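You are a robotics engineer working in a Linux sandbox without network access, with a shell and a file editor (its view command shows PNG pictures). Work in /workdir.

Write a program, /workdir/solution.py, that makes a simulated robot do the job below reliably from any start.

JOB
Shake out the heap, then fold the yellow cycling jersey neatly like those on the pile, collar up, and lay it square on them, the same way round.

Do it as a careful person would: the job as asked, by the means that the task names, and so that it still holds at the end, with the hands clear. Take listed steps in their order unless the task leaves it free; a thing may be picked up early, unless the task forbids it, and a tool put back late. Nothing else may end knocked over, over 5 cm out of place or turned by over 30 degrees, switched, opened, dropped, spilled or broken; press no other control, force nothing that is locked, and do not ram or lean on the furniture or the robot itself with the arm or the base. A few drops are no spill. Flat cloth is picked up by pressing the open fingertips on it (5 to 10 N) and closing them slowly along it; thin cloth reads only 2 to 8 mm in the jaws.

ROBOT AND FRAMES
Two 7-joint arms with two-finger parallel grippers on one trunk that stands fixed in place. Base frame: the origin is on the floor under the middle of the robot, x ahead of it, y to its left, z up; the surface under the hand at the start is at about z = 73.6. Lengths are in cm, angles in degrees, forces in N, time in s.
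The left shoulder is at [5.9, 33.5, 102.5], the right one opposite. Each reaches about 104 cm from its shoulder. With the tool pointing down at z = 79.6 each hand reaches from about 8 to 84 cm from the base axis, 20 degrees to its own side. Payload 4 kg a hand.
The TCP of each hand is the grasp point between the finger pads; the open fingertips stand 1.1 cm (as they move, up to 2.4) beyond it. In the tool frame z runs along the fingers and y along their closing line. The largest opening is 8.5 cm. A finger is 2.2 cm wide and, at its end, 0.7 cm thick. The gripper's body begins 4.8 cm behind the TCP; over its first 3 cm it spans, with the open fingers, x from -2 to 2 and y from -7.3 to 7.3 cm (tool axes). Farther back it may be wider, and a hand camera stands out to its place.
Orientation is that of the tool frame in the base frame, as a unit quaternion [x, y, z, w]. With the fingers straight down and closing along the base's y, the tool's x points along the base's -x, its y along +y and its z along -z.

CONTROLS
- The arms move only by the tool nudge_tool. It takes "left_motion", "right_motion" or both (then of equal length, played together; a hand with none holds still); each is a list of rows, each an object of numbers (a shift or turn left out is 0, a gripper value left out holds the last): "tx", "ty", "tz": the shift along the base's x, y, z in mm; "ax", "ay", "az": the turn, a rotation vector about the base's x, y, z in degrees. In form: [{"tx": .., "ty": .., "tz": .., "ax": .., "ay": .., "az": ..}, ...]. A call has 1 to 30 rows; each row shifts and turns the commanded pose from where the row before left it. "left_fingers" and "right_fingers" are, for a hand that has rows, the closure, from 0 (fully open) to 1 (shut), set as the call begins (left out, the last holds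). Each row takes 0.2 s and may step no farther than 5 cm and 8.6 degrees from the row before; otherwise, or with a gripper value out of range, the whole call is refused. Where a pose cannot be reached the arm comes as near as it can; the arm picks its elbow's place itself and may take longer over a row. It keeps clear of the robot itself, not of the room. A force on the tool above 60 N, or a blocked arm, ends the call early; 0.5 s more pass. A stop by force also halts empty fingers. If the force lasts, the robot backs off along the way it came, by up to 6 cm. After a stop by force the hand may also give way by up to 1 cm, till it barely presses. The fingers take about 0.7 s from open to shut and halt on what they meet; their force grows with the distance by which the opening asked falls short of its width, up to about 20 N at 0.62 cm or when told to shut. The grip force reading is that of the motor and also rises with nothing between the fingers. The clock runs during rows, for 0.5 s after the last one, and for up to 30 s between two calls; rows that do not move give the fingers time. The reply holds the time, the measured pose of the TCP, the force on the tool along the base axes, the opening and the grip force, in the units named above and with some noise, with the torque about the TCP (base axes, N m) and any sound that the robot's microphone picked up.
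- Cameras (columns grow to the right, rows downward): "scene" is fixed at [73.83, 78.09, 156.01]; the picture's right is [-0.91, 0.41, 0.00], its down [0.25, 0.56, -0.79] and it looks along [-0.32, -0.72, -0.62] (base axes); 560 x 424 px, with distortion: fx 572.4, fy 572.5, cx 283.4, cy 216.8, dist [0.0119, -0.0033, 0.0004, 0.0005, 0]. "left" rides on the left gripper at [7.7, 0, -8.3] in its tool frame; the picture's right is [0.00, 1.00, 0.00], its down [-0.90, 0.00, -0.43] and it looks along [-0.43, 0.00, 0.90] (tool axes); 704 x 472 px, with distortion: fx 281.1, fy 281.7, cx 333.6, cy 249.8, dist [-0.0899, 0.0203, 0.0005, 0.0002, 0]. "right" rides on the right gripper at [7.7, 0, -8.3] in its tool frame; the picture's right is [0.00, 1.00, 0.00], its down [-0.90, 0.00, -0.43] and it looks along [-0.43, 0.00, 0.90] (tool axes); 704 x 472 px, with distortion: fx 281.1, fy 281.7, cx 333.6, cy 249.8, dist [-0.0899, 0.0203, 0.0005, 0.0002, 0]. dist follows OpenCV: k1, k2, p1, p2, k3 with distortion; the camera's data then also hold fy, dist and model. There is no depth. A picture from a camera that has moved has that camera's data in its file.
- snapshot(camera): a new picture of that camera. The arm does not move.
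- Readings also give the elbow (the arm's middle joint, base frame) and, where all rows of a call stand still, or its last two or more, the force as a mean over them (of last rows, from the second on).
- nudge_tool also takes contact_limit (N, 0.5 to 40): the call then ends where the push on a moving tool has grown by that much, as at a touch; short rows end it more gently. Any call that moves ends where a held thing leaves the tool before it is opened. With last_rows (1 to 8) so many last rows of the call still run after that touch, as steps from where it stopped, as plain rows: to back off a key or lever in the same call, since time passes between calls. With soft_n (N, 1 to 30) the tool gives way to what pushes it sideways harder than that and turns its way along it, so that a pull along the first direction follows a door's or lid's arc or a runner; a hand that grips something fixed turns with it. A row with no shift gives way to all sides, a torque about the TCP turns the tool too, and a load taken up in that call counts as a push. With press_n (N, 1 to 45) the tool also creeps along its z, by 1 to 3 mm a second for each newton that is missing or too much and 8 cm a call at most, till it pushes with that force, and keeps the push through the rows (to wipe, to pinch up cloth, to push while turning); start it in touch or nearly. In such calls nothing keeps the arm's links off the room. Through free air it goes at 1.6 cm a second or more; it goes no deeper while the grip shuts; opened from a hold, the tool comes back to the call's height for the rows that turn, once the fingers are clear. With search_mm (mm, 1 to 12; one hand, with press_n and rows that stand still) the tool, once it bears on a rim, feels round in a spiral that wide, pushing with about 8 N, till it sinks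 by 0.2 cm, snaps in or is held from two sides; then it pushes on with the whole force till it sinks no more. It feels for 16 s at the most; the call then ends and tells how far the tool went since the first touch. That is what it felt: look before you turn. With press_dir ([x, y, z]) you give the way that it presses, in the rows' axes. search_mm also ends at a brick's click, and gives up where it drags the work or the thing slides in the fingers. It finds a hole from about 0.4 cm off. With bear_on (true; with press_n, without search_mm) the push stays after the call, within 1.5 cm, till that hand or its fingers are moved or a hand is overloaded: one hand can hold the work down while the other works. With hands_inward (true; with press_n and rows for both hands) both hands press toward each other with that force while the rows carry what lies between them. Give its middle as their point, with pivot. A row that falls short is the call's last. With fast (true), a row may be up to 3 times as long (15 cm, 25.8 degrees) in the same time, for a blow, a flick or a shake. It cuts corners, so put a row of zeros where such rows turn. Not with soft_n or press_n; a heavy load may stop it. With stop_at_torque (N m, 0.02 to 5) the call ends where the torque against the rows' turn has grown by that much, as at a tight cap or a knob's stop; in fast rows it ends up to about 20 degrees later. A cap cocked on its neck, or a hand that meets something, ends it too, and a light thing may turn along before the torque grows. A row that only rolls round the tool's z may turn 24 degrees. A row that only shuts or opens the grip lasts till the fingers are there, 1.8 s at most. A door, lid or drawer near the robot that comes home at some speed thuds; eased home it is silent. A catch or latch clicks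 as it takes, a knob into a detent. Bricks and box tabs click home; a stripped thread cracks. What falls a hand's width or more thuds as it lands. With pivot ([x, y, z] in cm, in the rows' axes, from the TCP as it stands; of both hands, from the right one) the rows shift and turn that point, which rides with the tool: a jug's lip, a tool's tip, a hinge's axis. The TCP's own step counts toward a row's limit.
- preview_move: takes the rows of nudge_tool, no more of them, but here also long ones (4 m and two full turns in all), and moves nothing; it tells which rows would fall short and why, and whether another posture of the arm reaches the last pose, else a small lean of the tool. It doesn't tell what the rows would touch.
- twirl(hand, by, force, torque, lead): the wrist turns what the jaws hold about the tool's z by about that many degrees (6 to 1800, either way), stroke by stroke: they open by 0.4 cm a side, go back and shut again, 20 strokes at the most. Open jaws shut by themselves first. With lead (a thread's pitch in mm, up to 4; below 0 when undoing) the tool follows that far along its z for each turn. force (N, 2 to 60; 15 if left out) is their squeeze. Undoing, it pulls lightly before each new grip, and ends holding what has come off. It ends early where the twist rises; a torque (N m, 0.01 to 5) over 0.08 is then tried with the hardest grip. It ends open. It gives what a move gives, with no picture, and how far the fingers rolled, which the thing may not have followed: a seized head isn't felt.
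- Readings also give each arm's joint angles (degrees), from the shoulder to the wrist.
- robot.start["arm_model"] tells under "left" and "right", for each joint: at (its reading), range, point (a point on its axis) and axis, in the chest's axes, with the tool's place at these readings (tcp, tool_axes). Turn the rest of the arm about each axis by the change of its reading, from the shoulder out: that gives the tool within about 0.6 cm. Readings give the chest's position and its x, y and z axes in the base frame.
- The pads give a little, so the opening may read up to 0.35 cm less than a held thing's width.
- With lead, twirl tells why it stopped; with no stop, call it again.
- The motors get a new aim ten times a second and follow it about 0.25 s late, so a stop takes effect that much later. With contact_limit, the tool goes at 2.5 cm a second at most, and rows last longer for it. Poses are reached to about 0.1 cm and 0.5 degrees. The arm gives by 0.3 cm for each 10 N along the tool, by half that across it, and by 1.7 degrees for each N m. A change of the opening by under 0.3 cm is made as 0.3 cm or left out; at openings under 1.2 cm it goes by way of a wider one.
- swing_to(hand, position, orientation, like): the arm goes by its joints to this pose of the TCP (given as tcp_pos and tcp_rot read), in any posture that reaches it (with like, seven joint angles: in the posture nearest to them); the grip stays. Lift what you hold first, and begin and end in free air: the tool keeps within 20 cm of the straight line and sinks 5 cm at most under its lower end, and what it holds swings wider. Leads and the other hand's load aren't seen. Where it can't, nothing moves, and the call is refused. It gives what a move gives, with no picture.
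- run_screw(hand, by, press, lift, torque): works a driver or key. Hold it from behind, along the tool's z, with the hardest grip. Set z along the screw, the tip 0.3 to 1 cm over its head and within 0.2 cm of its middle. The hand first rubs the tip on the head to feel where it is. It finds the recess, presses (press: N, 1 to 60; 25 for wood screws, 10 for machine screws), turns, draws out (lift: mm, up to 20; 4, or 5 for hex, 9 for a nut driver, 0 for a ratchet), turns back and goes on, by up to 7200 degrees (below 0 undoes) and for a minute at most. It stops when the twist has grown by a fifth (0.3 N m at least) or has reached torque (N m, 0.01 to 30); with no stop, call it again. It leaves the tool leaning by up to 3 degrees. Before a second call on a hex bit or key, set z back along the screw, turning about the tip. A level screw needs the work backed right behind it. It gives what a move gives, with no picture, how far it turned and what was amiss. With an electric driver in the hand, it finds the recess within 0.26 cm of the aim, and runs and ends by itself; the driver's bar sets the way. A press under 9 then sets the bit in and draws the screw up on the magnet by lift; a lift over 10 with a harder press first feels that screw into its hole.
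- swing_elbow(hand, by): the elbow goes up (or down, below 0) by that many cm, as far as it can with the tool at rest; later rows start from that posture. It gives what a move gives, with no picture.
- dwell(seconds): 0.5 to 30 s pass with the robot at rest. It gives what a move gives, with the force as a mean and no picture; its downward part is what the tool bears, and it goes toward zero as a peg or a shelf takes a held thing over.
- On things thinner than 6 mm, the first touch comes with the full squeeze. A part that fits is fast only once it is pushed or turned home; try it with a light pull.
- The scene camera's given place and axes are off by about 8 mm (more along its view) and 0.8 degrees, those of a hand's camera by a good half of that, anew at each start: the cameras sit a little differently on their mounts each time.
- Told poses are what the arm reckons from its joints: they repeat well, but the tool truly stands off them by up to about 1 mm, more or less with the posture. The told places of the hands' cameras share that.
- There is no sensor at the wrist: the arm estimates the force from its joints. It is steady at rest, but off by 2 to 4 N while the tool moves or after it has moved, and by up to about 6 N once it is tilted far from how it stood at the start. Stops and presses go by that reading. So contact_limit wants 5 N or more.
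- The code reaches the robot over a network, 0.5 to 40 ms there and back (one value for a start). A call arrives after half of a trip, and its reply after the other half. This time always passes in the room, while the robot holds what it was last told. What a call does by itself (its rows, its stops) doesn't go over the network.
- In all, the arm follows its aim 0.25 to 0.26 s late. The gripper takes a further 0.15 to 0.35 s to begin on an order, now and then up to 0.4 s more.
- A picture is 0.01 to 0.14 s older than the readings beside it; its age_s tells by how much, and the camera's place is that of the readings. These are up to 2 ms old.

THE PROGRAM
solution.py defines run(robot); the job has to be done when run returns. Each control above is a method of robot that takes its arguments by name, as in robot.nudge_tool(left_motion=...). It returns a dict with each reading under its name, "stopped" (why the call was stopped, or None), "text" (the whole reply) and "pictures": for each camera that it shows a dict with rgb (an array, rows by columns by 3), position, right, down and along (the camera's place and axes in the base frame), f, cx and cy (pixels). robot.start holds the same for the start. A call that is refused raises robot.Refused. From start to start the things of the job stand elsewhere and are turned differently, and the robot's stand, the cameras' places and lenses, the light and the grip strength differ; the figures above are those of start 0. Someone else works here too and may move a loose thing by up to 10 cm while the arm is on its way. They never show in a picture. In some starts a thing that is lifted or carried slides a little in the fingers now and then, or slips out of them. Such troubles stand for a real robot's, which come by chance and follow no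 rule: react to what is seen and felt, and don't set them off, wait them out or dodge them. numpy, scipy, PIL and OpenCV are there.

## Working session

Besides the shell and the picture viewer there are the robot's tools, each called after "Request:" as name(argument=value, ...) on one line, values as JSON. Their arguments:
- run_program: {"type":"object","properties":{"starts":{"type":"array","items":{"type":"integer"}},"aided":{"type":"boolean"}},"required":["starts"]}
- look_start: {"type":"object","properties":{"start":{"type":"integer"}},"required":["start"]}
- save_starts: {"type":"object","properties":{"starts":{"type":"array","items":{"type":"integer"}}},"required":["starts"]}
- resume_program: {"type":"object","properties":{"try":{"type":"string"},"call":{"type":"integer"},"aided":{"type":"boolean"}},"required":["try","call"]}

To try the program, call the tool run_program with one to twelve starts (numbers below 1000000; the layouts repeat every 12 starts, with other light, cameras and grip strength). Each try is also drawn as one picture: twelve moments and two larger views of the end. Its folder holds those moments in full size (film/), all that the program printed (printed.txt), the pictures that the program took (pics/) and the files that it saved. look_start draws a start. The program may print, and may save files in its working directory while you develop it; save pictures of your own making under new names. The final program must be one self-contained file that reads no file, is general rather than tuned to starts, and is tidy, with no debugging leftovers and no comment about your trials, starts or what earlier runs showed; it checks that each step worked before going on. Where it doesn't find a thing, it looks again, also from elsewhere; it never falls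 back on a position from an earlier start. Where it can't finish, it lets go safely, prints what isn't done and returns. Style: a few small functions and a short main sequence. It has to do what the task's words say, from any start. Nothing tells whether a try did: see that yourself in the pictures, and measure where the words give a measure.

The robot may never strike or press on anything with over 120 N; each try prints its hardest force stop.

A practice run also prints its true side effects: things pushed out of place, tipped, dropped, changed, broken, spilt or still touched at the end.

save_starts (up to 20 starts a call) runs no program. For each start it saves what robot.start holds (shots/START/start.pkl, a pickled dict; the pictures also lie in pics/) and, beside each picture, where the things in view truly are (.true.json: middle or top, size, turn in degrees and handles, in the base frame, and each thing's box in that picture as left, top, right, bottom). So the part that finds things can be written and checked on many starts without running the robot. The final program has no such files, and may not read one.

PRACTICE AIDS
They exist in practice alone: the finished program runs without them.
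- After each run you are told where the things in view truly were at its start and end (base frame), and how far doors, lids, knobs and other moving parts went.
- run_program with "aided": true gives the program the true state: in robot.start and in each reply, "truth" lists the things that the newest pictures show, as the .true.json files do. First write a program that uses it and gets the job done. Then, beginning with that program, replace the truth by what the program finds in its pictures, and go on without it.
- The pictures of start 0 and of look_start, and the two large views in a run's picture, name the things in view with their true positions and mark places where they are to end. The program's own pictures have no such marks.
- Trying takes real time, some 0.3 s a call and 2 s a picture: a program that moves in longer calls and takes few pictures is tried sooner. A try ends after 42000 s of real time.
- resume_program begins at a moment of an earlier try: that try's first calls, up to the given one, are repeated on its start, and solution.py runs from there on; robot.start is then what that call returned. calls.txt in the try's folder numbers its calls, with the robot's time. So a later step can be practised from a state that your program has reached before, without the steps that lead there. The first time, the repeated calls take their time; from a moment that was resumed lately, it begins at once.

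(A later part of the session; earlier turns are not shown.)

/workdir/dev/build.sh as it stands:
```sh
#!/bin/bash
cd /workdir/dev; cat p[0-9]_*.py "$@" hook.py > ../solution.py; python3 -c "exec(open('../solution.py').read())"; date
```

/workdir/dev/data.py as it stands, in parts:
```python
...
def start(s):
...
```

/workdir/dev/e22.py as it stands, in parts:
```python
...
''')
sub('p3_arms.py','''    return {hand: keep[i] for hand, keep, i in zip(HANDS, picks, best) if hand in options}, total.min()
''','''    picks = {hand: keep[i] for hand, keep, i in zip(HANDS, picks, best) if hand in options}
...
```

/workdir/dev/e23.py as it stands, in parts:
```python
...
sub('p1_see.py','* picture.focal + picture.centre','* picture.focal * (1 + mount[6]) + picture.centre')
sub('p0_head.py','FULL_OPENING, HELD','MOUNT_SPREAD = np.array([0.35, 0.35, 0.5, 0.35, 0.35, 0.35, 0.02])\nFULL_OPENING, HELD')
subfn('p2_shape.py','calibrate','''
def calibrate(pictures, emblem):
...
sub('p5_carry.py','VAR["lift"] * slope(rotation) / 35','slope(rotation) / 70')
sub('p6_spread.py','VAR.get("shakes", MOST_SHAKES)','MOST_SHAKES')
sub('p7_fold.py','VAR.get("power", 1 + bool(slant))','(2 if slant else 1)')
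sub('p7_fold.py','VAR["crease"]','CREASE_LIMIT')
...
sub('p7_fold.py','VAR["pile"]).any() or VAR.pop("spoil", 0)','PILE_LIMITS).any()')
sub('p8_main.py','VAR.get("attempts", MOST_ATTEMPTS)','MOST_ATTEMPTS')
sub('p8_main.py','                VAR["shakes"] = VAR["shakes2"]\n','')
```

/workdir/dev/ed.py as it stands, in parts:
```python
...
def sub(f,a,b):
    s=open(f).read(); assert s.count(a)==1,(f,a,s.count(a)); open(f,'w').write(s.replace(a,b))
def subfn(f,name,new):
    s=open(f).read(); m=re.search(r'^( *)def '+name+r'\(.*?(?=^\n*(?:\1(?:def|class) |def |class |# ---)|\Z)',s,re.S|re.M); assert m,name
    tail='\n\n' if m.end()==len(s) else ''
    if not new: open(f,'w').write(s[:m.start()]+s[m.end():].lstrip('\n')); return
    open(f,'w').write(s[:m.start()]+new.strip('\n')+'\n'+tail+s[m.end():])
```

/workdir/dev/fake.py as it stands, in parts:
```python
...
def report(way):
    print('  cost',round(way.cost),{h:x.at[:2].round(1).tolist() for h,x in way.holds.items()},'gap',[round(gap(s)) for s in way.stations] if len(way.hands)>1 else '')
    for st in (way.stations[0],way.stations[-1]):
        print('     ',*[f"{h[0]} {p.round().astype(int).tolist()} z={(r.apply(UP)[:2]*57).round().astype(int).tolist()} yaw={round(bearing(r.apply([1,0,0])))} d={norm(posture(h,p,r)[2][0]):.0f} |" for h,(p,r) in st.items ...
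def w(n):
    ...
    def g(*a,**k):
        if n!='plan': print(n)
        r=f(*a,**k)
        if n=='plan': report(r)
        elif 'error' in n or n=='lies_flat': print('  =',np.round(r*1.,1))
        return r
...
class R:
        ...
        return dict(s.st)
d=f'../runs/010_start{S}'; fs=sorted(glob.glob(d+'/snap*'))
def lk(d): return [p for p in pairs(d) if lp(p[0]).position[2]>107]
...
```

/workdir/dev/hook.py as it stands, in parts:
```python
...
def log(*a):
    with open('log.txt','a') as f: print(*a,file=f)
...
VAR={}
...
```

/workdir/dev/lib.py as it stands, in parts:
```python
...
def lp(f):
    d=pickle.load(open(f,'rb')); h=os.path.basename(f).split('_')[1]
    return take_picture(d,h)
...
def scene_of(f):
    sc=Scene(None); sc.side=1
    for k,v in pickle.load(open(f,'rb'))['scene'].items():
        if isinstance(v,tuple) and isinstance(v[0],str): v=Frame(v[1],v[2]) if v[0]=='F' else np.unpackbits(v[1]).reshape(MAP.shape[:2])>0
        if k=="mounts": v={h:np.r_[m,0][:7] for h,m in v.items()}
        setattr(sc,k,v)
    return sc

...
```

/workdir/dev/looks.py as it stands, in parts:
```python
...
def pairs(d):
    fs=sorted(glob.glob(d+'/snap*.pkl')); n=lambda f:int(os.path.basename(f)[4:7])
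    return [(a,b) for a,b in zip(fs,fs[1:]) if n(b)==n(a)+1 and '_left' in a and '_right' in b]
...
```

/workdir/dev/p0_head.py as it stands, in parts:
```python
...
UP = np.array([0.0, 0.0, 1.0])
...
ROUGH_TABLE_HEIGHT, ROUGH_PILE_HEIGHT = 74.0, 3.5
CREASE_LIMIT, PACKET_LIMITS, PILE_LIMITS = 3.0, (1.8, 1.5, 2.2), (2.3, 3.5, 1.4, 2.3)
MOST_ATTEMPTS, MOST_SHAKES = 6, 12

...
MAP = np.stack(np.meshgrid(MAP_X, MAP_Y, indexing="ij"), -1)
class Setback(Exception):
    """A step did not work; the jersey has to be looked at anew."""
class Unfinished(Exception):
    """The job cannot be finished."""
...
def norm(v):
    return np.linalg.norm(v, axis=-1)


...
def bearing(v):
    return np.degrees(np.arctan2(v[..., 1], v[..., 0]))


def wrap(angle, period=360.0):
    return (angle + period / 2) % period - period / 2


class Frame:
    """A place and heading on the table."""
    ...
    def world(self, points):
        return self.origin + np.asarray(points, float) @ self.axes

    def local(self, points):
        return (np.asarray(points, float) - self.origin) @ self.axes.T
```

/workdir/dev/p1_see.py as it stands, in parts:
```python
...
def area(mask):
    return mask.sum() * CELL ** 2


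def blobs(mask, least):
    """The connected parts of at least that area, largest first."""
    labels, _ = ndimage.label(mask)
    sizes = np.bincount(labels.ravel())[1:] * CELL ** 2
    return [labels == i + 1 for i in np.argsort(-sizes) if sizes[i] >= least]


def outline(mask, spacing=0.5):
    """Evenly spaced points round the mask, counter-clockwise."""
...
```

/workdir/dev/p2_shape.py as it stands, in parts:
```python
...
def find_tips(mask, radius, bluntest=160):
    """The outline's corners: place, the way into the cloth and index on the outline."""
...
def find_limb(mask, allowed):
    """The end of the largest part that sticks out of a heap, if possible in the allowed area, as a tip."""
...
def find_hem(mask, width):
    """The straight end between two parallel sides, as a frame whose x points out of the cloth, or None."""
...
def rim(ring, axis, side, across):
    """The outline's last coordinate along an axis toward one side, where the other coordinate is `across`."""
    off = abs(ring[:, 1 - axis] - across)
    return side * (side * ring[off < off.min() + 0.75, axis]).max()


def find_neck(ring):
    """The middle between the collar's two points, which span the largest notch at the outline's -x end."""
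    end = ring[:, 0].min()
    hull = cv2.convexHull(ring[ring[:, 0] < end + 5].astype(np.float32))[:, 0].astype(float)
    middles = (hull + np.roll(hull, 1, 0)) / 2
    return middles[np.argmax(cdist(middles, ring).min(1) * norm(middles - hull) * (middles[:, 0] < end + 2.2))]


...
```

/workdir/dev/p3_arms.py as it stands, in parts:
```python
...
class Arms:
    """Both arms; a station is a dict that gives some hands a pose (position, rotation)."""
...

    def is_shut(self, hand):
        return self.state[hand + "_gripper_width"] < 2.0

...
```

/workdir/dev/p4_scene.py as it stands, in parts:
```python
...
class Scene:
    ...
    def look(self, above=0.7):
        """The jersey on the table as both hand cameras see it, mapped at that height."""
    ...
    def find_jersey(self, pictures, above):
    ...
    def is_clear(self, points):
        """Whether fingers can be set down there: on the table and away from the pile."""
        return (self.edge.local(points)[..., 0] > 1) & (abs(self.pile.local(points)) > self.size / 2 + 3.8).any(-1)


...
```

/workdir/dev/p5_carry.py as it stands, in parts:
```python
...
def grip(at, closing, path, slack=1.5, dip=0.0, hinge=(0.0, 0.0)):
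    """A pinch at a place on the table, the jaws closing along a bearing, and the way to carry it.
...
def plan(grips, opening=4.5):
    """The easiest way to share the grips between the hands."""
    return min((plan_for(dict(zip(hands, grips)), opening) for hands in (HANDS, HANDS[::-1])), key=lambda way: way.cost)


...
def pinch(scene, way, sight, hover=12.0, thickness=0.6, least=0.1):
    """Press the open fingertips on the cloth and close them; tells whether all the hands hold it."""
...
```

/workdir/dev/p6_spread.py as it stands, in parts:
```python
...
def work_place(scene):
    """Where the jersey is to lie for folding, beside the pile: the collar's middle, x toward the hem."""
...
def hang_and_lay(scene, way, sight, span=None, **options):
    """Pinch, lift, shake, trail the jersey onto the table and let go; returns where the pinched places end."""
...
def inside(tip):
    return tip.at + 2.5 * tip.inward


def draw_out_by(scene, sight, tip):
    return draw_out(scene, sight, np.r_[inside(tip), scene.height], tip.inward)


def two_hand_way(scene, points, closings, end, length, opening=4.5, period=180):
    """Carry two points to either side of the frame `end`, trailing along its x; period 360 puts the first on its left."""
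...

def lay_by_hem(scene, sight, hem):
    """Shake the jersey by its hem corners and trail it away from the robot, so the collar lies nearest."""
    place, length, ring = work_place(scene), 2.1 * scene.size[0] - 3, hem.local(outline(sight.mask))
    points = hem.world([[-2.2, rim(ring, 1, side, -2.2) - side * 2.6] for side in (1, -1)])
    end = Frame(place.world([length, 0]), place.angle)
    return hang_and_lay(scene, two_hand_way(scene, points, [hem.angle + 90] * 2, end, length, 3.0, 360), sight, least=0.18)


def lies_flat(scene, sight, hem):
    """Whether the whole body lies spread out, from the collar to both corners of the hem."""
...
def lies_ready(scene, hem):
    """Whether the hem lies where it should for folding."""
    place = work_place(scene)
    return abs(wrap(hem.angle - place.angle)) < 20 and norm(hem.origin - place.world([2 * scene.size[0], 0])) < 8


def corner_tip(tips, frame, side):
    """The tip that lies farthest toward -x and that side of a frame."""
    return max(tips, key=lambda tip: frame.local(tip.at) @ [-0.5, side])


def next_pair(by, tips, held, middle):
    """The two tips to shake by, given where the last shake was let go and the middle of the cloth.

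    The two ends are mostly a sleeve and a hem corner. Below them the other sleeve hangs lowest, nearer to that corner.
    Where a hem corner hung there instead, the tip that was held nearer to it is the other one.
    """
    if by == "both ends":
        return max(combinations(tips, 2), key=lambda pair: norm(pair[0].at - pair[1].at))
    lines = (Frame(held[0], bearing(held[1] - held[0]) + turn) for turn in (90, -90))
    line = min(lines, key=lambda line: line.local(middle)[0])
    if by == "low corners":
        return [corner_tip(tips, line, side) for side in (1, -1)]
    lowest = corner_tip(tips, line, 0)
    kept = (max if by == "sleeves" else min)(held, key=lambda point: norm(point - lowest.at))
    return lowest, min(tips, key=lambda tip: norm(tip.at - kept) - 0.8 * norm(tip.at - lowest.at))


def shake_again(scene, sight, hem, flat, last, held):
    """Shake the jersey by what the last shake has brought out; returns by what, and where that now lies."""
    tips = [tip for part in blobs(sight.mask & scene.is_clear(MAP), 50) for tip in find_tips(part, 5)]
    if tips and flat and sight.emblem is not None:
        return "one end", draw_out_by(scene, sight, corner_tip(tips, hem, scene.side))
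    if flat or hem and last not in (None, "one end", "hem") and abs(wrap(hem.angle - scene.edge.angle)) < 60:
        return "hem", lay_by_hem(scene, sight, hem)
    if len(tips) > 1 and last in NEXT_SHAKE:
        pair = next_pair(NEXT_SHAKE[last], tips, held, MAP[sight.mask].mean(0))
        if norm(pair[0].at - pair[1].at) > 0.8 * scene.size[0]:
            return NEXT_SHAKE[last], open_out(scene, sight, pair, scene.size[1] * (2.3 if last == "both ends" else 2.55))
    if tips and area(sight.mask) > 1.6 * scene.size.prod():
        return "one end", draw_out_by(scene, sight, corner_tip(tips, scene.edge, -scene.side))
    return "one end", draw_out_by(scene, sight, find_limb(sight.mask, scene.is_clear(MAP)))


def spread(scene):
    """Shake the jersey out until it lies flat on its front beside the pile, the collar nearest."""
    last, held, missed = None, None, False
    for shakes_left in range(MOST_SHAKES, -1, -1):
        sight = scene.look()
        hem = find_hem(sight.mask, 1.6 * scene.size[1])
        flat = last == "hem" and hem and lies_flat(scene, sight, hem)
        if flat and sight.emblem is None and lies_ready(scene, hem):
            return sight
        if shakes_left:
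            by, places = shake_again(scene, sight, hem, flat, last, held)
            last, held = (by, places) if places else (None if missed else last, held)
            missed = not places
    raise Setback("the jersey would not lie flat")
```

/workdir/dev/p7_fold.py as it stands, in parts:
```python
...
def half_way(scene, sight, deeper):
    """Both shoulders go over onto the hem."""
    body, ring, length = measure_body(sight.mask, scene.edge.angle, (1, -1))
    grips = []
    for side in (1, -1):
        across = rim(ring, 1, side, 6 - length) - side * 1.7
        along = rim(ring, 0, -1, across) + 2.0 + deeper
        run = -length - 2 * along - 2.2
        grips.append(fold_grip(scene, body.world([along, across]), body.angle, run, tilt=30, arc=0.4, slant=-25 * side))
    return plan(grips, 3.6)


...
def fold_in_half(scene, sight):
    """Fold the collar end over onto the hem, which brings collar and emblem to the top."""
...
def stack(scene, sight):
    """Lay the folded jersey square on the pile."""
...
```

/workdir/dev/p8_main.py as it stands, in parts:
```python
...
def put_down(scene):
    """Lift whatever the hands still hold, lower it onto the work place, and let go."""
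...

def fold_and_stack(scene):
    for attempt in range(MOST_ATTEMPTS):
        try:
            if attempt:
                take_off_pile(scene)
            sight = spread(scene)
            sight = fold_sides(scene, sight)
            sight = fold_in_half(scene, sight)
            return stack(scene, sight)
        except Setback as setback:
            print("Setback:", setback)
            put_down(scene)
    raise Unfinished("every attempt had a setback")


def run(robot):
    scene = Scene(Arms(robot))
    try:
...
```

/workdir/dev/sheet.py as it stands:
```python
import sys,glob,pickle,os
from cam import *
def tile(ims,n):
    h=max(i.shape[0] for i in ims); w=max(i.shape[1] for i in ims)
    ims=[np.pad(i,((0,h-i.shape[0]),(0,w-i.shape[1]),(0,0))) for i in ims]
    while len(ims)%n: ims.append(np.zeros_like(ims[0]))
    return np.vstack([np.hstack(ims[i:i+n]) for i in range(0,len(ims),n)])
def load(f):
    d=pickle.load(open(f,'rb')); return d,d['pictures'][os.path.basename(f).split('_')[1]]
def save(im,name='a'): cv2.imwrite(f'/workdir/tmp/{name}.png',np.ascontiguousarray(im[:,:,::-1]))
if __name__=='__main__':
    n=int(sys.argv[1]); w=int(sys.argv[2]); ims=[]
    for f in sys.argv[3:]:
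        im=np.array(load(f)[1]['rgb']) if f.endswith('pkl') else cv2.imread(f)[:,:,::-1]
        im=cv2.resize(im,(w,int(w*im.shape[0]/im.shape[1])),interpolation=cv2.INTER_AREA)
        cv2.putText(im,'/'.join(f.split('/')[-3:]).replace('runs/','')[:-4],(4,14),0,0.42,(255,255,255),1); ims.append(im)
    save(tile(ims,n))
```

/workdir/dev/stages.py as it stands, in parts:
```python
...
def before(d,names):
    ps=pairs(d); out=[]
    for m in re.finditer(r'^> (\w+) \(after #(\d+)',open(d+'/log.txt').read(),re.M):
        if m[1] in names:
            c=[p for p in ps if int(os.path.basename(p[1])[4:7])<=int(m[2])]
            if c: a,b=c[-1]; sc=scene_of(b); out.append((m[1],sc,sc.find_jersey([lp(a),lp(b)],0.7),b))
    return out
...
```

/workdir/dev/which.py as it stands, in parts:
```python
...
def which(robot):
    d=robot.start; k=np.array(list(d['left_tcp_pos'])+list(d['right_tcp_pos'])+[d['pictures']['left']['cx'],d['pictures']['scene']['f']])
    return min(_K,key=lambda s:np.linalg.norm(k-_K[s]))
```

View /workdir/tmp/a.png

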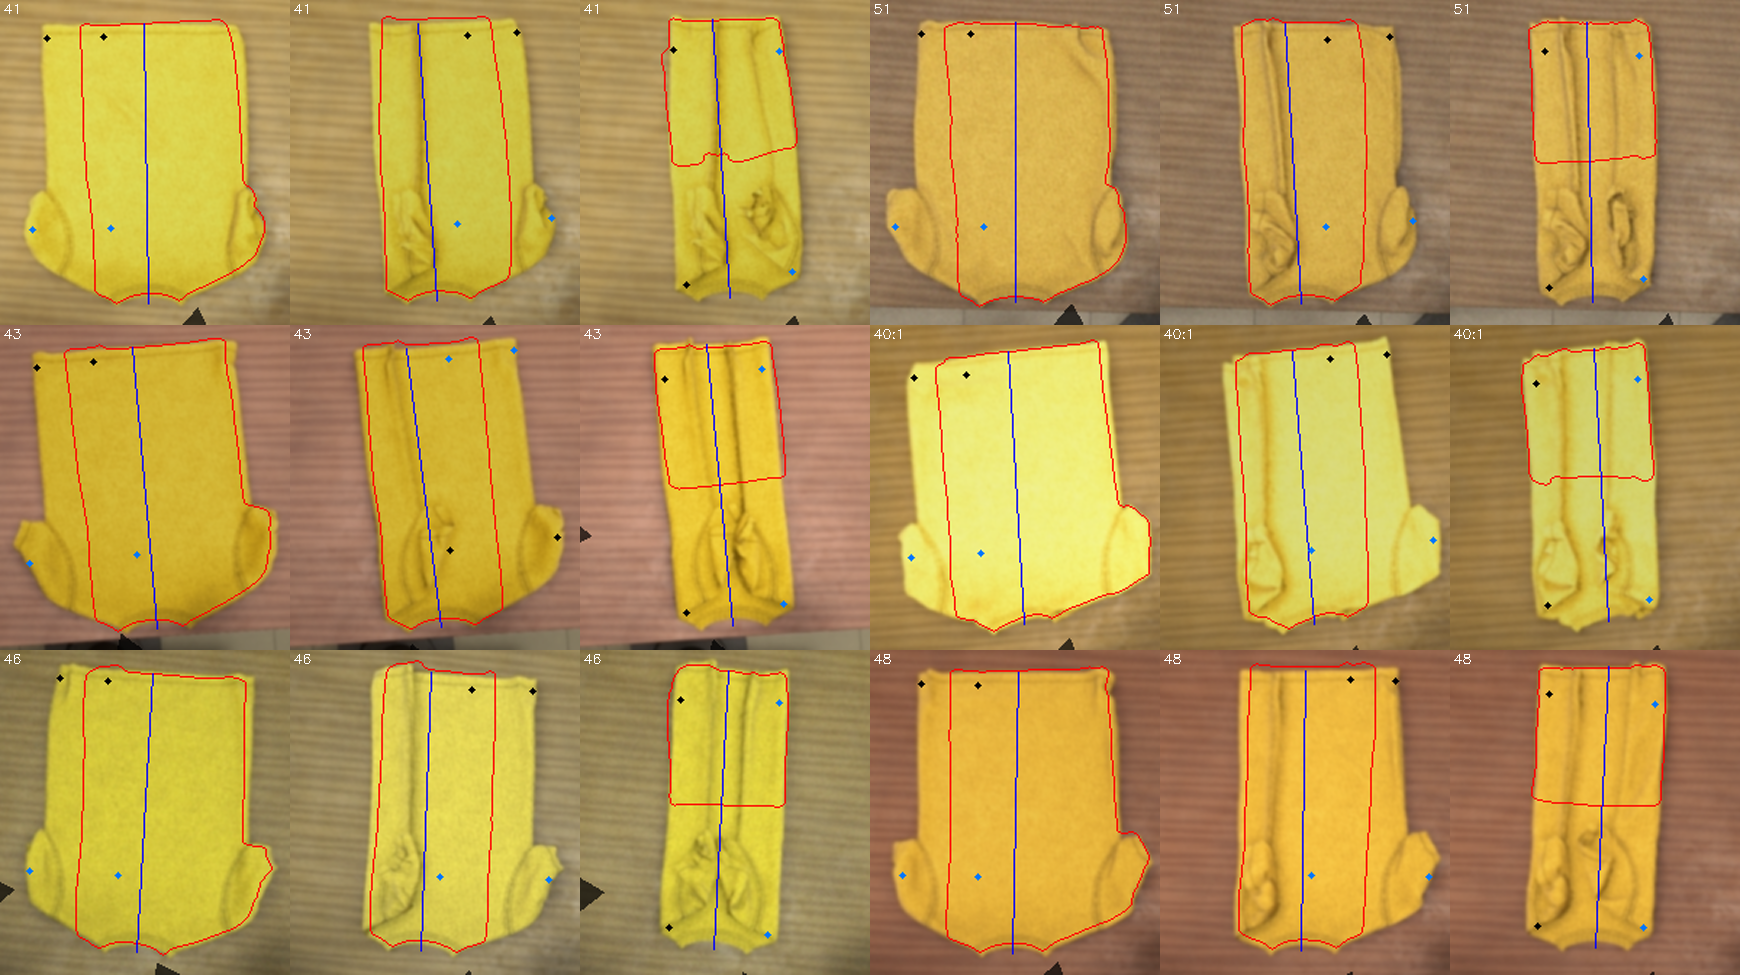

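```bash
cd /workdir/dev; cat looks.py; cat > t37.py <<'E'
from lib import *
from stages import before
import re
d=sys.argv[1]; names=['draw_out','open_out','lay_by_hem']; B=before(d,names) if len(sys.argv)>2 else None
if B is None:
    from looks import pairs
    t=open(d+'/log.txt').read(); ms=list(re.finditer(r'^> (draw_out|open_out|lay_by_hem) \(after #(\d+)',t,re.M))[:3]; ps=pairs(d); B=[(ms[0][1],)*4]
    for m in ms[1:]:
        a,b=[p for p in ps if int(os.path.basename(p[1])[4:7])<=int(m[2])][-1]; sc=scene_of(b); B.append((m[1],sc,sc.find_jersey([lp(a),lp(b)],.7),b))
s=d[8:11]+'/'+d[17:]
for (p,*_),(n,sc,si,f) in zip(B,B[1:]):
    tips=find_tips(si.mask,5); ring=outline(si.mask); k=os.path.basename(f)[4:7]
    if len(tips)<2: continue
    if p=='draw_out': s+=f' #{k} L{max(norm(a.at-b.at) for a,b in combinations(tips,2)):.0f}'
    elif p=='open_out':
        low=max(tips,key=lambda t:sc.edge.local(t.at)[0]); near=min([corner_tip(tips,sc.edge,q) for q in (1,-1)],key=lambda t:norm(t.at-low.at))
        i,j=sorted((low.index,near.index)); e=min(ring[i:j+1],np.r_[ring[j:],ring[:i+1]],key=len); y=Frame(low.at,bearing(near.at-low.at)).local(e)[:,1]
        s+=f' #{k} e{norm(low.at-near.at):.0f}/{np.ptp(y):.1f}{"F" if si.emblem is not None else ""}'
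print(s,end=' | ')
E
python3 t37.py ../runs/023_start40 all; echo; ls -d ../runs/02[023]_start* | xargs -P2 -n1 python3 t37.py | sed 's/#[0-9]* //g'
```

```text
"""looks.py RUN [starts] : one row per start, one fused top view per look"""
from lib import *
def pairs(d):
    fs=sorted(glob.glob(d+'/snap*.pkl')); n=lambda f:int(os.path.basename(f)[4:7])
    return [(a,b) for a,b in zip(fs,fs[1:]) if n(b)==n(a)+1 and '_left' in a and '_right' in b]
def sights(d,above=0.7):
    for a,b in pairs(d):
        sc=scene_of(b)
        if sc.pile is None or lp(a).position[2]<sc.height+33: continue
        yield sc,sc.find_jersey([lp(a),lp(b)],above),b
if __name__=='__main__':
    run=sys.argv[1]; ds=sorted(glob.glob(f'../runs/{run}_start*'),key=lambda d:int(d.split('start')[1]))
    sl=eval('slice('+os.environ.get('SL','None')+')'); k=float(os.environ.get('K',.7)); cols=int(os.environ.get('C',2))
    if len(sys.argv)>2: ds=[d for d in ds if d.split('start')[1] in sys.argv[2:]]
    rows=[]
    for d in ds:
        ims=[]
        for sc,si,f in list(sights(d))[sl]:
            if si is None: continue
            p=MAP[si.mask]; x,y=(p.min(0)+p.max(0))/2; x=max(x,40)
            v=max(si.views,key=lambda v:v.seen[si.mask].sum())
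            im=cv2.resize(crop(show(v,si.mask),(x-29,x+29),(y-32,y+32)),None,fx=k,fy=k,interpolation=cv2.INTER_AREA)
            ims.append(label(im,d.split('start')[1]+' #'+os.path.basename(f)[4:7]))
        if ims: rows.append(tile(ims,len(ims)))
    save(tile(rows,cols))
023/40 #057 L47 #077 e33/6.5 #098 e35/7.3 #211 L43 #227 L43 #247 e33/0.5 #267 e27/1.5 #289 e44/14.5F #311 e39/4.4 #404 L34 #424 e23/2.3 #445 e14/1.1 #461 L39 #481 e29/2.1 #502 e15/1.9 #518 L46 #538 e25/1.1F #558 e28/2.0 #578 e39/5.2 #594 L44 #614 e27/2.1 #635 e26/2.0 #655 e44/5.6 #671 L48 #691 e26/3.9 #711 e39/8.5 #741 e39/4.5 #758 L50 #778 e27/2.7 #798 e42/5.7 #818 e39/5.3 #839 e38/5.2 #855 L49 #876 e23/7.2 #896 e35/6.7 | 
020/0 L46 e35/6.6F | 020/1 L46 e37/5.8F | 020/10 L46 e36/6.2F | 020/11 L46 e35/5.9F | 020/2 L47 e33/6.8 | 020/3 L45 e33/6.7 | 020/4 L47 e34/5.3 | 020/5 L47 e33/6.6 | 020/6 L49 e35/7.0 | 020/7 L46 e34/5.8 | 020/8 L46 e38/7.7F | 020/9 L45 e36/6.4F | 022/24 L47 e32/6.2 | 022/25 L46 e37/4.6 | 022/26 L48 e33/6.6 | 022/27 L47 e35/7.0F | 022/28 L45 e38/4.9 | 022/29 L45 e37/6.3F | 022/30 L46 e36/6.1 | 022/31 L44 e35/3.4F | 022/32 L45 e27/7.5 | 022/33 L45 e34/6.3F | 022/34 L43 e34/6.7 | 022/35 L48 e36/4.7 | 023/40 L47 e33/6.5 | 023/41 L46 e37/6.7F | 023/42 L46 e35/6.1 | 023/43 L45 e37/4.8F | 023/44 L45 e34/6.5F | 023/45 L44 e37/6.0F | 023/47 L47 e36/6.0F | 023/46 L46 e37/5.7F | 023/49 L46 e33/6.0 | 023/48 L43 e34/6.5 | 023/50 L48 e32/6.4 | 023/51 L46 e37/5.8F | 
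```

```bash
cd /workdir/dev; cat > e25.py <<'E'
from ed import *
import re
f='p6_spread.py'
s=open(f).read(); s=re.sub(r'NEXT_SHAKE = .*?\}\n\n\n','',s,count=1,flags=re.S); open(f,'w').write(s)
subfn(f,'open_out','''
def apart(tips):
    return norm(tips[0].at - tips[1].at)


def trail_by(scene, sight, tips, end, length, span):
    """Shake the jersey by two tips, drawn apart to at most `span` widths of the pile, and trail it to the frame `end`."""
    points, closings = [inside(tip) for tip in tips], [bearing(tip.inward) + 90 for tip in tips]
    return hang_and_lay(scene, two_hand_way(scene, points, closings, end, length), sight, span * scene.size[1])


def open_out(scene, sight, tips, span):
    """Shake the jersey by two tips and trail it toward the robot."""
    place, room = work_place(scene), max(apart(tips) / 2 - scene.size[1], 0)
    end = Frame(place.world([5, scene.side * room]), place.angle + 180)
    return trail_by(scene, sight, tips, end, 1.55 * scene.size[0], span)


def hem_place(scene):
    """Where the hem is let go so that the collar lies at the work place, and the length that hangs from it."""
    place, length = work_place(scene), 2.1 * scene.size[0] - 3
    return Frame(place.world([length, 0]), place.angle), length
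''')
subfn(f,'lay_by_hem','''
def lay_by_hem(scene, sight, hem):
    """Shake the jersey by its hem corners and trail it away from the robot."""
    ring = hem.local(outline(sight.mask))
    points = hem.world([[-2.2, rim(ring, 1, side, -2.2) - side * 2.6] for side in (1, -1)])
    way = two_hand_way(scene, points, [hem.angle + 90] * 2, *hem_place(scene), opening=3.0, period=360)
    return hang_and_lay(scene, way, sight, least=0.18)
''')
subfn(f,'next_pair','''
def next_pair(scene, sight, tips, last, held):
    """By what to shake with both hands, and its two tips, after a shake that was let go at `held`.

    The two ends are mostly a sleeve and a hem corner, and below them the other sleeve hangs lowest. Where the other
    hem corner hung there instead, a straight edge leads to it, which is taken once the jersey shows its back.
    """
    if last == "one end":
        return "both ends", max(combinations(tips, 2), key=apart)
    lines = (Frame(held[0], bearing(held[1] - held[0]) + turn) for turn in (90, -90))
    line = min(lines, key=lambda line: line.local(scene.jersey_at)[0])
    if last in ("hem", "edge"):
        return "low corners", [corner_tip(tips, line, side) for side in (1, -1)]
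    lowest = corner_tip(tips, line, 0)
    near, far = (min(tips, key=lambda tip: norm(tip.at - point) - 0.8 * apart((tip, lowest)))
                 for point in sorted(held, key=lambda point: norm(point - lowest.at)))
    if sight.emblem is None and apart((lowest, near)) > 1.1 * scene.size[1] and is_straight(sight.mask, lowest.at, near.at):
        return "edge", (lowest, near)
    return "sleeves", (lowest, far)


def first_tip(scene, sight, tips):
    """Where to take the jersey when nothing is known of it: a near corner, the far end of a long shape, or a limb."""
    if tips and area(sight.mask) > 1.6 * scene.size.prod():
        return corner_tip(tips, scene.edge, -scene.side)
    if tips and np.ptp(MAP[sight.mask] @ scene.edge.axes[1]) > 1.4 * scene.size[0]:
        return max(tips, key=lambda tip: scene.side * tip.at @ scene.edge.axes[1])
    return find_limb(sight.mask, scene.is_clear(MAP))
''')
subfn(f,'shake_again','''
def shake_again(scene, sight, hem, flat, done, held):
    """Shake the jersey by what the shakes so far have brought out; returns by what, and where that now lies."""
    tips = [tip for part in blobs(sight.mask & scene.is_clear(MAP), 50) for tip in find_tips(part, 5)]
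    if tips and flat and sight.emblem is not None:
        return "one end", draw_out_by(scene, sight, corner_tip(tips, hem, scene.side))
    if flat or hem and len(done) > 1 and done[-1] != "hem" and abs(wrap(hem.angle - scene.edge.angle)) < 60:
        return "hem", lay_by_hem(scene, sight, hem)
    if len(tips) > 1 and 0 < len(done) < 7:
        by, pair = next_pair(scene, sight, tips, done[-1], held)
        if by == "edge":
            return by, trail_by(scene, sight, pair, *hem_place(scene), span=1.6)
        if apart(pair) > (1.8 if by == "both ends" else 0.8) * scene.size[0]:
            return by, open_out(scene, sight, pair, span=2.3 if by == "sleeves" else 2.55)
    return "one end", draw_out_by(scene, sight, first_tip(scene, sight, tips))
''')
subfn(f,'spread','''
def spread(scene):
    """Shake the jersey out until it lies flat on its front beside the pile, the collar nearest."""
    done, held, missed = [], None, False
    while not scene.arms.is_late():
        sight = scene.look()
        hem = find_hem(sight.mask, 1.6 * scene.size[1])
        flat = done[-1:] == ["hem"] and hem and lies_flat(scene, sight, hem)
        if flat and sight.emblem is None and lies_ready(scene, hem):
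            return sight
        by, places = shake_again(scene, sight, hem, flat, done, held)
        if places:
            done, held = [by] if by == "one end" else done + [by], places
        elif missed:
            done = []
        missed = not places
    raise Setback("the jersey would not lie flat")
''')
sub('p2_shape.py','def find_neck(','''def is_straight(mask, start, end):
    """Whether the outline runs straight from one of its points to another."""
    ring = Frame(start, bearing(end - start)).local(outline(mask))
    outward = -np.sign(ring[:, 1].mean())
    return np.ptp([rim(ring, 1, outward, along) for along in np.linspace(1, norm(end - start) - 1, 25)]) < 2.3


def find_neck(''')
sub('p3_arms.py','    def is_shut(','''    def is_late(self):
        return self.state["time_s"] - self.robot.start["time_s"] > TIME_ALLOWED

    def is_shut(''')
sub('p0_head.py','MOST_ATTEMPTS, MOST_SHAKES = 6, 12','TIME_ALLOWED = 3500.0')
sub('p0_head.py','3.0, (1.8, 1.5, 2.2), (2.3, 3.5, 1.4, 2.3)','2.5, (1.8, 1.6, 2.4), (2.4, 3.6, 1.45, 3.0)')
sub('p7_fold.py','2 * along - 2.2','2 * along - 1.5 + 0.4 * side * scene.side')
subfn('p8_main.py','fold_and_stack','''
def fold_and_stack(scene):
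    again = False
    while not scene.arms.is_late():
        try:
            if again:
                take_off_pile(scene)
            sight = spread(scene)
            sight = fold_sides(scene, sight)
            sight = fold_in_half(scene, sight)
            return stack(scene, sight)
        except Setback as setback:
            print("Setback:", setback)
            put_down(scene)
            again = True
    raise Unfinished("every attempt had a setback")
''')
E
python3 e25.py
cat > v.py <<'E'
_pe,_fs,_top,_sa=pile_errors,fold_sides,take_off_pile,shake_again
_N=dict(spoilt=0,shakes=0)
def variant(robot): return dict(heap=which(robot)%2)
def pile_errors(sc):
    r=_pe(sc); log('   = true',np.round(r,1)); _N['spoilt']=1; return r+99
def fold_sides(sc,si):
    if _N['spoilt']: raise Unfinished(f"DEV flat again after {_N['shakes']} shakes")
    return _fs(sc,si)
def take_off_pile(sc):
    _top(sc)
    if _N['spoilt'] and VAR.pop('heap',0):
        si=sc.look(); t=first_tip(sc,si,find_tips(si.mask,5)); at=np.r_[t.at+6*t.inward,sc.height]
        if pinch(sc,plan([grip(at,bearing(t.inward)+90,[(at+40*UP,0,0)],0.2)]),None,hover=17): log('> DUMP'); put_down(sc)
def shake_again(sc,*a):
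    _N['shakes']+=_N['spoilt']
    if _N['shakes']>13: raise Unfinished('DEV too many shakes')
    r=_sa(sc,*a); log('   = by',r[0].replace(' ','_').upper() if r[1] else 'MISS'); return r
E
sed -i 's/return \(.*\)$/return \1/; s/s+=f. #{k} e{norm(low.at-near.at):.0f}\/{np.ptp(y):.1f}/s+=f'"'"' #{k} e{norm(low.at-near.at):.0f}\/{np.ptp(y):.1f}{"S"*int(is_straight(si.mask,low.at,near.at))}/' t37.py
python3 t37.py ../runs/023_start40 all; echo; for s in 31 25 35; do python3 t37.py ../runs/022_start$s; done
cat > t38.py <<'E'
"""dry run on a stored run's pictures"""
import sys; a=sys.argv[1:]; sys.argv=['x',str(int(a[1])%12)]
exec(open('fake.py').read().split("d=f'../runs/010")[0].replace("if n=='plan': report(r)","if n=='plan': print('   cost',round(r.cost))"))
fs=sorted(glob.glob(f'../runs/{a[0]}_start{a[1]}/snap*')); fs=[f for f in fs if int(a[2])-1<=int(os.path.basename(f)[4:7])<=int(a[3])]
sc=scene_of(fs[0]); sc.arms=Arms(R(fs)); _sa=lib.shake_again
def sa(*x): r=_sa(*x); print('BY',r[0]); return r
lib.shake_again=sa
fold_and_stack(sc); print('ok')
E
python3 t38.py 023 40 41 190 | tr '\n' ' '; echo; python3 t38.py 023 40 211 311 | tr '\n' ' '; echo;  python3 t38.py 023 40 502 578 | tr '\n' ' '
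python3 - <<'E'
from lib import *
from stages import before
for s in range(40,52):
    n,sc,si,f=before(f'../runs/023_start{s}',['open_out'])[0]; n,sc0,si0,f=before(f'../runs/023_start{s}',['draw_out'])[0] if s!=40 else (n,sc,si,f)
    print(s,round(np.ptp(MAP[si0.mask]@sc.edge.axes[1])/sc.size[0],2),round(area(si.mask)/sc.size.prod(),2),end=' | ')
E
```

```text
023/40 #057 L47 #077 e33/6.5 #098 e35/7.3 #211 L43 #227 L43 #247 e33/0.5S #267 e27/1.5S #289 e44/14.5F #311 e39/4.4 #404 L34 #424 e23/2.3S #445 e14/1.1S #461 L39 #481 e29/2.1S #502 e15/1.9S #518 L46 #538 e25/1.1SF #558 e28/2.0S #578 e39/5.2 #594 L44 #614 e27/2.1S #635 e26/2.0S #655 e44/5.6 #671 L48 #691 e26/3.9 #711 e39/8.5 #741 e39/4.5 #758 L50 #778 e27/2.7 #798 e42/5.7 #818 e39/5.3 #839 e38/5.2 #855 L49 #876 e23/7.2 #896 e35/6.7 | 
022/31 #051 L44 #070 e35/3.4F | 022/25 #049 L46 #069 e37/4.6 | 022/35 #049 L48 #069 e36/4.7 | draw_out    cost 41 BY one end draw_out    cost 41 BY one end open_out    cost 59 BY both ends open_out    cost 61 BY sleeves lay_by_hem    cost 48 BY hem lies_flat   = 1.0 side_way    cost 82    cost 82 crease_error   = 1.1 side_way    cost 51    cost 51 crease_error   = 11.6 Setback: a side is not folded straight put_down take_off_pile draw_out    cost 60 draw_out    cost 42 BY one end draw_out    cost 73 BY one end 
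draw_out    cost 41 BY one end open_out    cost 60 BY both ends open_out    cost 60 BY sleeves    cost 72 BY edge open_out    cost 59 BY low corners open_out    cost 116 BY sleeves open_out    cost 107 BY sleeves draw_out    cost 41 BY one end 
draw_out    cost 42 BY one end draw_out    cost 41 BY one end open_out    cost 60 BY both ends open_out    cost 71 BY sleeves    cost 34 BY edge open_out    cost 56 BY low corners open_out    cost 114 BY sleeves 40 2.08 1.28 | 41 0.82 1.31 | 42 0.89 1.22 | 43 0.88 1.54 | 44 0.83 1.25 | 45 0.88 1.55 | 46 0.85 1.28 | 47 0.88 1.3 | 48 0.93 1.43 | 49 0.83 1.26 | 50 0.87 1.24 | 51 0.83 1.32 | 
```

```bash
cd /workdir/dev; sed -i 's/^lib.shake_again=sa/lib.shake_again=sa; lib.has_moved=lambda sc,si,h,at: sc.arms.picture(h) and False/' t38.py; python3 t38.py 023 40 41 190 | tr '\n' ' '; echo; python3 t38.py 023 40 211 311 | tr '\n' ' '; echo;  python3 t38.py 023 40 502 578 | tr '\n' ' '; ./build.sh which.py v.py
```

```text
draw_out    cost 41 BY one end open_out    cost 59 BY both ends open_out    cost 61 BY sleeves lay_by_hem    cost 50 BY hem lies_flat   = 1.0 side_way    cost 96    cost 96 crease_error   = 0.6 side_way    cost 54    cost 54 crease_error   = 1.2 half_way    cost 71 packet_errors   = [0.2 0.4 1.1] stack_way    cost 76 pile_errors   = [2.  2.5 0.4 2.4] ok 
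draw_out    cost 41 BY one end open_out    cost 59 BY both ends    cost 76 BY edge open_out    cost 59 BY low corners open_out    cost 111 BY sleeves lay_by_hem    cost 58 
draw_out    cost 42 BY one end open_out    cost 60 BY both ends open_out    cost 72 BY sleeves    cost 34 BY edge open_out    cost 60 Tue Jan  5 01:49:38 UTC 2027
```

Request:
run_program(starts=[0,1,2,3,4,5,6,7,8,9,10,11], aided=true)

```text
start 0: the program ran to its end; ended at 971 s after 398 calls; force stops 0; side effects: none; picture: runs/024_start0/film.png
truly, at the start (base frame, cm): yellow cycling jersey middle [53.4, 10.8, 77.1], its own corners (two of the hem, then the upper outer ends) [[54.0, 4.4, 73.7], [50.9, 10.6, 73.7], [57.4, 20.7, 73.7], [57.8, 12.1, 73.7]], the middle of its top edge [55.9, 11.8, 81.2], 17% lying open; folded yellow jersey middle [50.5, -21.5, 76.7], turned -86.0 degrees; folded yellow jersey middle [51.4, -20.9, 74.6], turned -89.0 degrees
truly, at the end (base frame, cm): yellow cycling jersey middle [56.4, 17.9, 74.0], its own corners (two of the hem, then the upper outer ends) [[81.4, 36.3, 73.7], [81.6, 2.8, 73.9], [46.1, 0.7, 73.7], [45.8, 32.3, 73.7]], the middle of its top edge [34.3, 16.8, 73.8], 92% lying open
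Setback: the jersey does not lie square on the pile
Not done: the jersey does not lie neatly folded on the pile; DEV flat again after 10 shakes

start 1: the program ran to its end; ended at 716 s after 297 calls; force stops 0; side effects: none; picture: runs/024_start1/film.png
truly, at the start (base frame, cm): yellow cycling jersey middle [60.5, 2.0, 77.5], its own corners (two of the hem, then the upper outer ends) [[65.4, -2.2, 74.2], [58.9, 0.1, 74.2], [56.5, 11.9, 74.2], [62.8, 5.9, 74.1]], the middle of its top edge [61.7, 4.4, 81.6], 17% lying open; folded yellow jersey middle [49.8, -29.1, 77.1], turned -90.0 degrees; folded yellow jersey middle [50.7, -29.0, 75.0], turned -92.0 degrees
truly, at the end (base frame, cm): yellow cycling jersey middle [54.4, 10.4, 74.4], its own corners (two of the hem, then the upper outer ends) [[78.7, 30.0, 74.2], [80.6, -3.5, 74.9], [46.6, -8.2, 74.1], [43.1, 27.8, 74.1]], the middle of its top edge [32.5, 8.4, 74.2], 93% lying open
Setback: the jersey does not lie square on the pile
Not done: the jersey does not lie neatly folded on the pile; DEV flat again after 4 shakes

start 2: the program ran to its end; ended at 883 s after 360 calls; force stops 0; side effects: none; picture: runs/024_start2/film.png
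truly, at the start (base frame, cm): yellow cycling jersey middle [65.1, -15.5, 77.4], its own corners (two of the hem, then the upper outer ends) [[67.7, -21.4, 74.1], [62.8, -16.5, 74.1], [65.7, -4.9, 74.1], [68.8, -12.9, 74.0]], the middle of its top edge [67.2, -13.8, 81.6], 17% lying open; folded yellow jersey middle [62.6, -40.8, 77.1], turned -95.0 degrees; folded yellow jersey middle [63.5, -40.5, 75.0], turned -98.0 degrees
truly, at the end (base frame, cm): yellow cycling jersey middle [66.0, -0.2, 74.5], its own corners (two of the hem, then the upper outer ends) [[93.1, 12.9, 74.1], [89.6, -14.9, 74.1], [55.1, -20.3, 74.1], [60.4, 19.1, 74.1]], the middle of its top edge [44.2, 0.7, 74.1], 87% lying open
Setback: the jersey does not lie square on the pile
Not done: the jersey does not lie neatly folded on the pile; DEV flat again after 8 shakes

start 3: the program ran to its end; ended at 1095 s after 454 calls; force stops 0; side effects: none; picture: runs/024_start3/film.png
truly, at the start (base frame, cm): yellow cycling jersey middle [62.7, 18.5, 77.7], its own corners (two of the hem, then the upper outer ends) [[66.5, 13.2, 74.4], [60.7, 17.1, 74.4], [61.2, 29.0, 74.4], [65.9, 21.8, 74.3]], the middle of its top edge [64.4, 20.6, 81.8], 17% lying open; folded yellow jersey middle [48.0, -8.3, 77.3], turned -94.0 degrees; folded yellow jersey middle [48.9, -8.3, 75.2], turned -96.0 degrees
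truly, at the end (base frame, cm): yellow cycling jersey middle [59.1, 31.7, 74.8], its own corners (two of the hem, then the upper outer ends) [[84.9, 46.5, 74.4], [82.2, 16.3, 75.2], [48.7, 14.1, 75.4], [50.8, 45.9, 74.3]], the middle of its top edge [37.3, 33.4, 74.4], 84% lying open
Setback: the jersey does not lie square on the pile
Not done: the jersey does not lie neatly folded on the pile; DEV flat again after 12 shakes

start 4: the program ran to its end; ended at 1153 s after 483 calls; force stops 0; side effects: none; picture: runs/024_start4/film.png
truly, at the start (base frame, cm): yellow cycling jersey middle [58.0, 5.3, 76.9], its own corners (two of the hem, then the upper outer ends) [[62.9, 1.0, 73.5], [56.4, 3.4, 73.5], [54.3, 15.2, 73.5], [60.4, 9.2, 73.4]], the middle of its top edge [59.3, 7.7, 81.0], 17% lying open; folded yellow jersey middle [54.5, -20.7, 76.5], turned -89.0 degrees; folded yellow jersey middle [55.4, -20.8, 74.4], turned -91.0 degrees
truly, at the end (base frame, cm): yellow cycling jersey middle [57.6, 20.8, 73.9], its own corners (two of the hem, then the upper outer ends) [[81.6, 39.8, 73.5], [84.5, 5.3, 74.3], [48.3, 1.8, 73.5], [43.7, 35.7, 73.5]], the middle of its top edge [35.8, 19.3, 73.6], 91% lying open
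Setback: the folded jersey is not neat
Setback: the jersey does not lie square on the pile
Not done: the jersey does not lie neatly folded on the pile; DEV flat again after 4 shakes

start 5: the program ran to its end; ended at 979 s after 410 calls; force stops 0; side effects: none; picture: runs/024_start5/film.png
truly, at the start (base frame, cm): yellow cycling jersey middle [53.8, 15.2, 78.2], its own corners (two of the hem, then the upper outer ends) [[58.3, 10.5, 74.8], [52.0, 13.5, 74.8], [50.9, 25.4, 74.8], [56.5, 18.8, 74.8]], the middle of its top edge [55.3, 17.5, 82.3], 17% lying open; folded yellow jersey middle [48.3, -15.5, 77.8], turned -98.0 degrees; folded yellow jersey middle [49.3, -15.9, 75.7], turned -100.0 degrees
truly, at the end (base frame, cm): yellow cycling jersey middle [57.4, 24.0, 75.2], its own corners (two of the hem, then the upper outer ends) [[82.5, 42.1, 74.9], [80.9, 8.8, 74.8], [47.6, 7.2, 75.4], [49.7, 40.0, 74.8]], the middle of its top edge [35.7, 22.9, 75.1], 88% lying open
Setback: the jersey does not lie square on the pile
Not done: the jersey does not lie neatly folded on the pile; DEV flat again after 10 shakes

start 6: the program ran to its end; ended at 886 s after 361 calls; force stops 0; side effects: none; picture: runs/024_start6/film.png
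truly, at the start (base frame, cm): yellow cycling jersey middle [55.8, 7.5, 77.2], its own corners (two of the hem, then the upper outer ends) [[56.9, 1.1, 73.8], [53.4, 7.1, 73.8], [59.1, 17.7, 73.8], [60.1, 9.1, 73.8]], the middle of its top edge [58.3, 8.6, 81.3], 17% lying open; folded yellow jersey middle [54.1, -21.9, 76.8], turned -107.0 degrees; folded yellow jersey middle [55.0, -22.4, 74.7], turned -109.0 degrees
truly, at the end (base frame, cm): yellow cycling jersey middle [59.6, 17.4, 74.2], its own corners (two of the hem, then the upper outer ends) [[86.8, 31.7, 73.8], [80.9, -0.4, 73.8], [44.9, -1.3, 73.8], [52.4, 34.5, 73.8]], the middle of its top edge [37.8, 19.2, 73.9], 89% lying open
Setback: the jersey does not lie square on the pile
Not done: the jersey does not lie neatly folded on the pile; DEV flat again after 8 shakes

start 7: the program ran to its end; ended at 988 s after 432 calls; force stops 0; side effects: none; picture: runs/024_start7/film.png
truly, at the start (base frame, cm): yellow cycling jersey middle [55.6, -24.4, 78.4], its own corners (two of the hem, then the upper outer ends) [[59.9, -29.3, 75.0], [53.8, -26.1, 75.0], [53.2, -14.1, 75.0], [58.5, -20.9, 75.0]], the middle of its top edge [57.2, -22.2, 82.5], 17% lying open; folded yellow jersey middle [44.7, -49.1, 78.0], turned -99.0 degrees; folded yellow jersey middle [45.7, -49.3, 75.9], turned -102.0 degrees
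truly, at the end (base frame, cm): yellow cycling jersey middle [47.0, 0.6, 75.4], its own corners (two of the hem, then the upper outer ends) [[71.9, 17.6, 76.0], [72.2, -13.4, 75.4], [40.7, -16.3, 75.0], [36.5, 17.4, 75.0]], the middle of its top edge [25.2, 0.0, 75.1], 89% lying open
Setback: the jersey does not lie square on the pile
Not done: the jersey does not lie neatly folded on the pile; DEV flat again after 11 shakes

start 8: the program ran to its end; ended at 1058 s after 444 calls; force stops 0; side effects: none; picture: runs/024_start8/film.png
truly, at the start (base frame, cm): yellow cycling jersey middle [55.3, 1.6, 76.5], its own corners (two of the hem, then the upper outer ends) [[59.4, -3.4, 73.2], [53.4, 0.1, 73.2], [53.1, 12.0, 73.2], [58.2, 5.1, 73.1]], the middle of its top edge [56.8, 3.8, 80.6], 17% lying open; folded yellow jersey middle [43.0, -25.5, 76.1], turned -94.0 degrees; folded yellow jersey middle [44.0, -25.0, 74.0], turned -97.0 degrees
truly, at the end (base frame, cm): yellow cycling jersey middle [53.9, 12.6, 73.5], its own corners (two of the hem, then the upper outer ends) [[80.6, 27.0, 73.4], [76.6, -4.5, 73.6], [41.3, -4.5, 73.9], [46.7, 28.8, 73.1]], the middle of its top edge [32.0, 14.2, 73.2], 91% lying open
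Setback: the jersey does not lie square on the pile
Not done: the jersey does not lie neatly folded on the pile; DEV flat again after 13 shakes

start 9: the program ran to its end; ended at 1111 s after 457 calls; force stops 0; side effects: none; picture: runs/024_start9/film.png
truly, at the start (base frame, cm): yellow cycling jersey middle [54.8, -1.1, 78.4], its own corners (two of the hem, then the upper outer ends) [[57.1, -7.2, 75.1], [52.5, -2.0, 75.1], [56.0, 9.4, 75.1], [58.7, 1.3, 75.0]], the middle of its top edge [57.0, 0.4, 82.5], 17% lying open; folded yellow jersey middle [46.4, -30.0, 78.0], turned -101.0 degrees; folded yellow jersey middle [47.4, -30.4, 76.0], turned -103.0 degrees
truly, at the end (base frame, cm): yellow cycling jersey middle [50.0, 13.5, 76.7], its own corners (two of the hem, then the upper outer ends) [[55.3, 37.9, 75.1], [56.5, 25.1, 78.2], [46.0, -6.0, 76.2], [47.8, 29.4, 75.0]], the middle of its top edge [39.6, 8.5, 75.1], 34% lying open
Setback: the jersey does not lie square on the pile
Not done: the jersey does not lie neatly folded on the pile; DEV too many shakes

start 10: the program ran to its end; ended at 1141 s after 484 calls; force stops 0; side effects: none; picture: runs/024_start10/film.png
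truly, at the start (base frame, cm): yellow cycling jersey middle [53.2, -7.3, 76.9], its own corners (two of the hem, then the upper outer ends) [[56.6, -12.8, 73.5], [51.1, -8.5, 73.5], [52.6, 3.3, 73.5], [56.7, -4.3, 73.5]], the middle of its top edge [55.1, -5.4, 81.0], 17% lying open; folded yellow jersey middle [42.4, -32.1, 76.5], turned -99.0 degrees; folded yellow jersey middle [43.3, -32.5, 74.4], turned -102.0 degrees
truly, at the end (base frame, cm): yellow cycling jersey middle [46.7, 11.2, 74.0], its own corners (two of the hem, then the upper outer ends) [[70.1, 29.7, 73.6], [69.4, -5.2, 74.6], [35.9, -9.1, 75.1], [37.3, 36.5, 74.2]], the middle of its top edge [44.0, 9.0, 74.8], 72% lying open
Setback: the jersey does not lie square on the pile
Not done: the jersey does not lie neatly folded on the pile; DEV too many shakes

start 11: the program ran to its end; ended at 1181 s after 505 calls; force stops 0; side effects: none; picture: runs/024_start11/film.png
truly, at the start (base frame, cm): yellow cycling jersey middle [54.0, -13.8, 78.5], its own corners (two of the hem, then the upper outer ends) [[56.6, -19.7, 75.1], [51.8, -14.7, 75.1], [54.8, -3.2, 75.1], [57.8, -11.2, 75.1]], the middle of its top edge [56.2, -12.1, 82.6], 17% lying open; folded yellow jersey middle [46.3, -38.0, 78.1], turned -94.0 degrees; folded yellow jersey middle [47.2, -37.7, 76.0], turned -97.0 degrees
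truly, at the end (base frame, cm): yellow cycling jersey middle [47.5, 1.2, 75.4], its own corners (two of the hem, then the upper outer ends) [[74.5, 16.8, 75.4], [70.8, -18.2, 75.2], [37.4, -16.2, 75.1], [39.1, 18.1, 75.1]], the middle of its top edge [25.6, 2.7, 75.1], 92% lying open
Setback: stopped in row 3 (left hand): the held thing left the tool; the commanded pose is now the measured one
Setback: the jersey does not lie square on the pile
Not done: the jersey does not lie neatly folded on the pile; DEV flat again after 4 shakes
```

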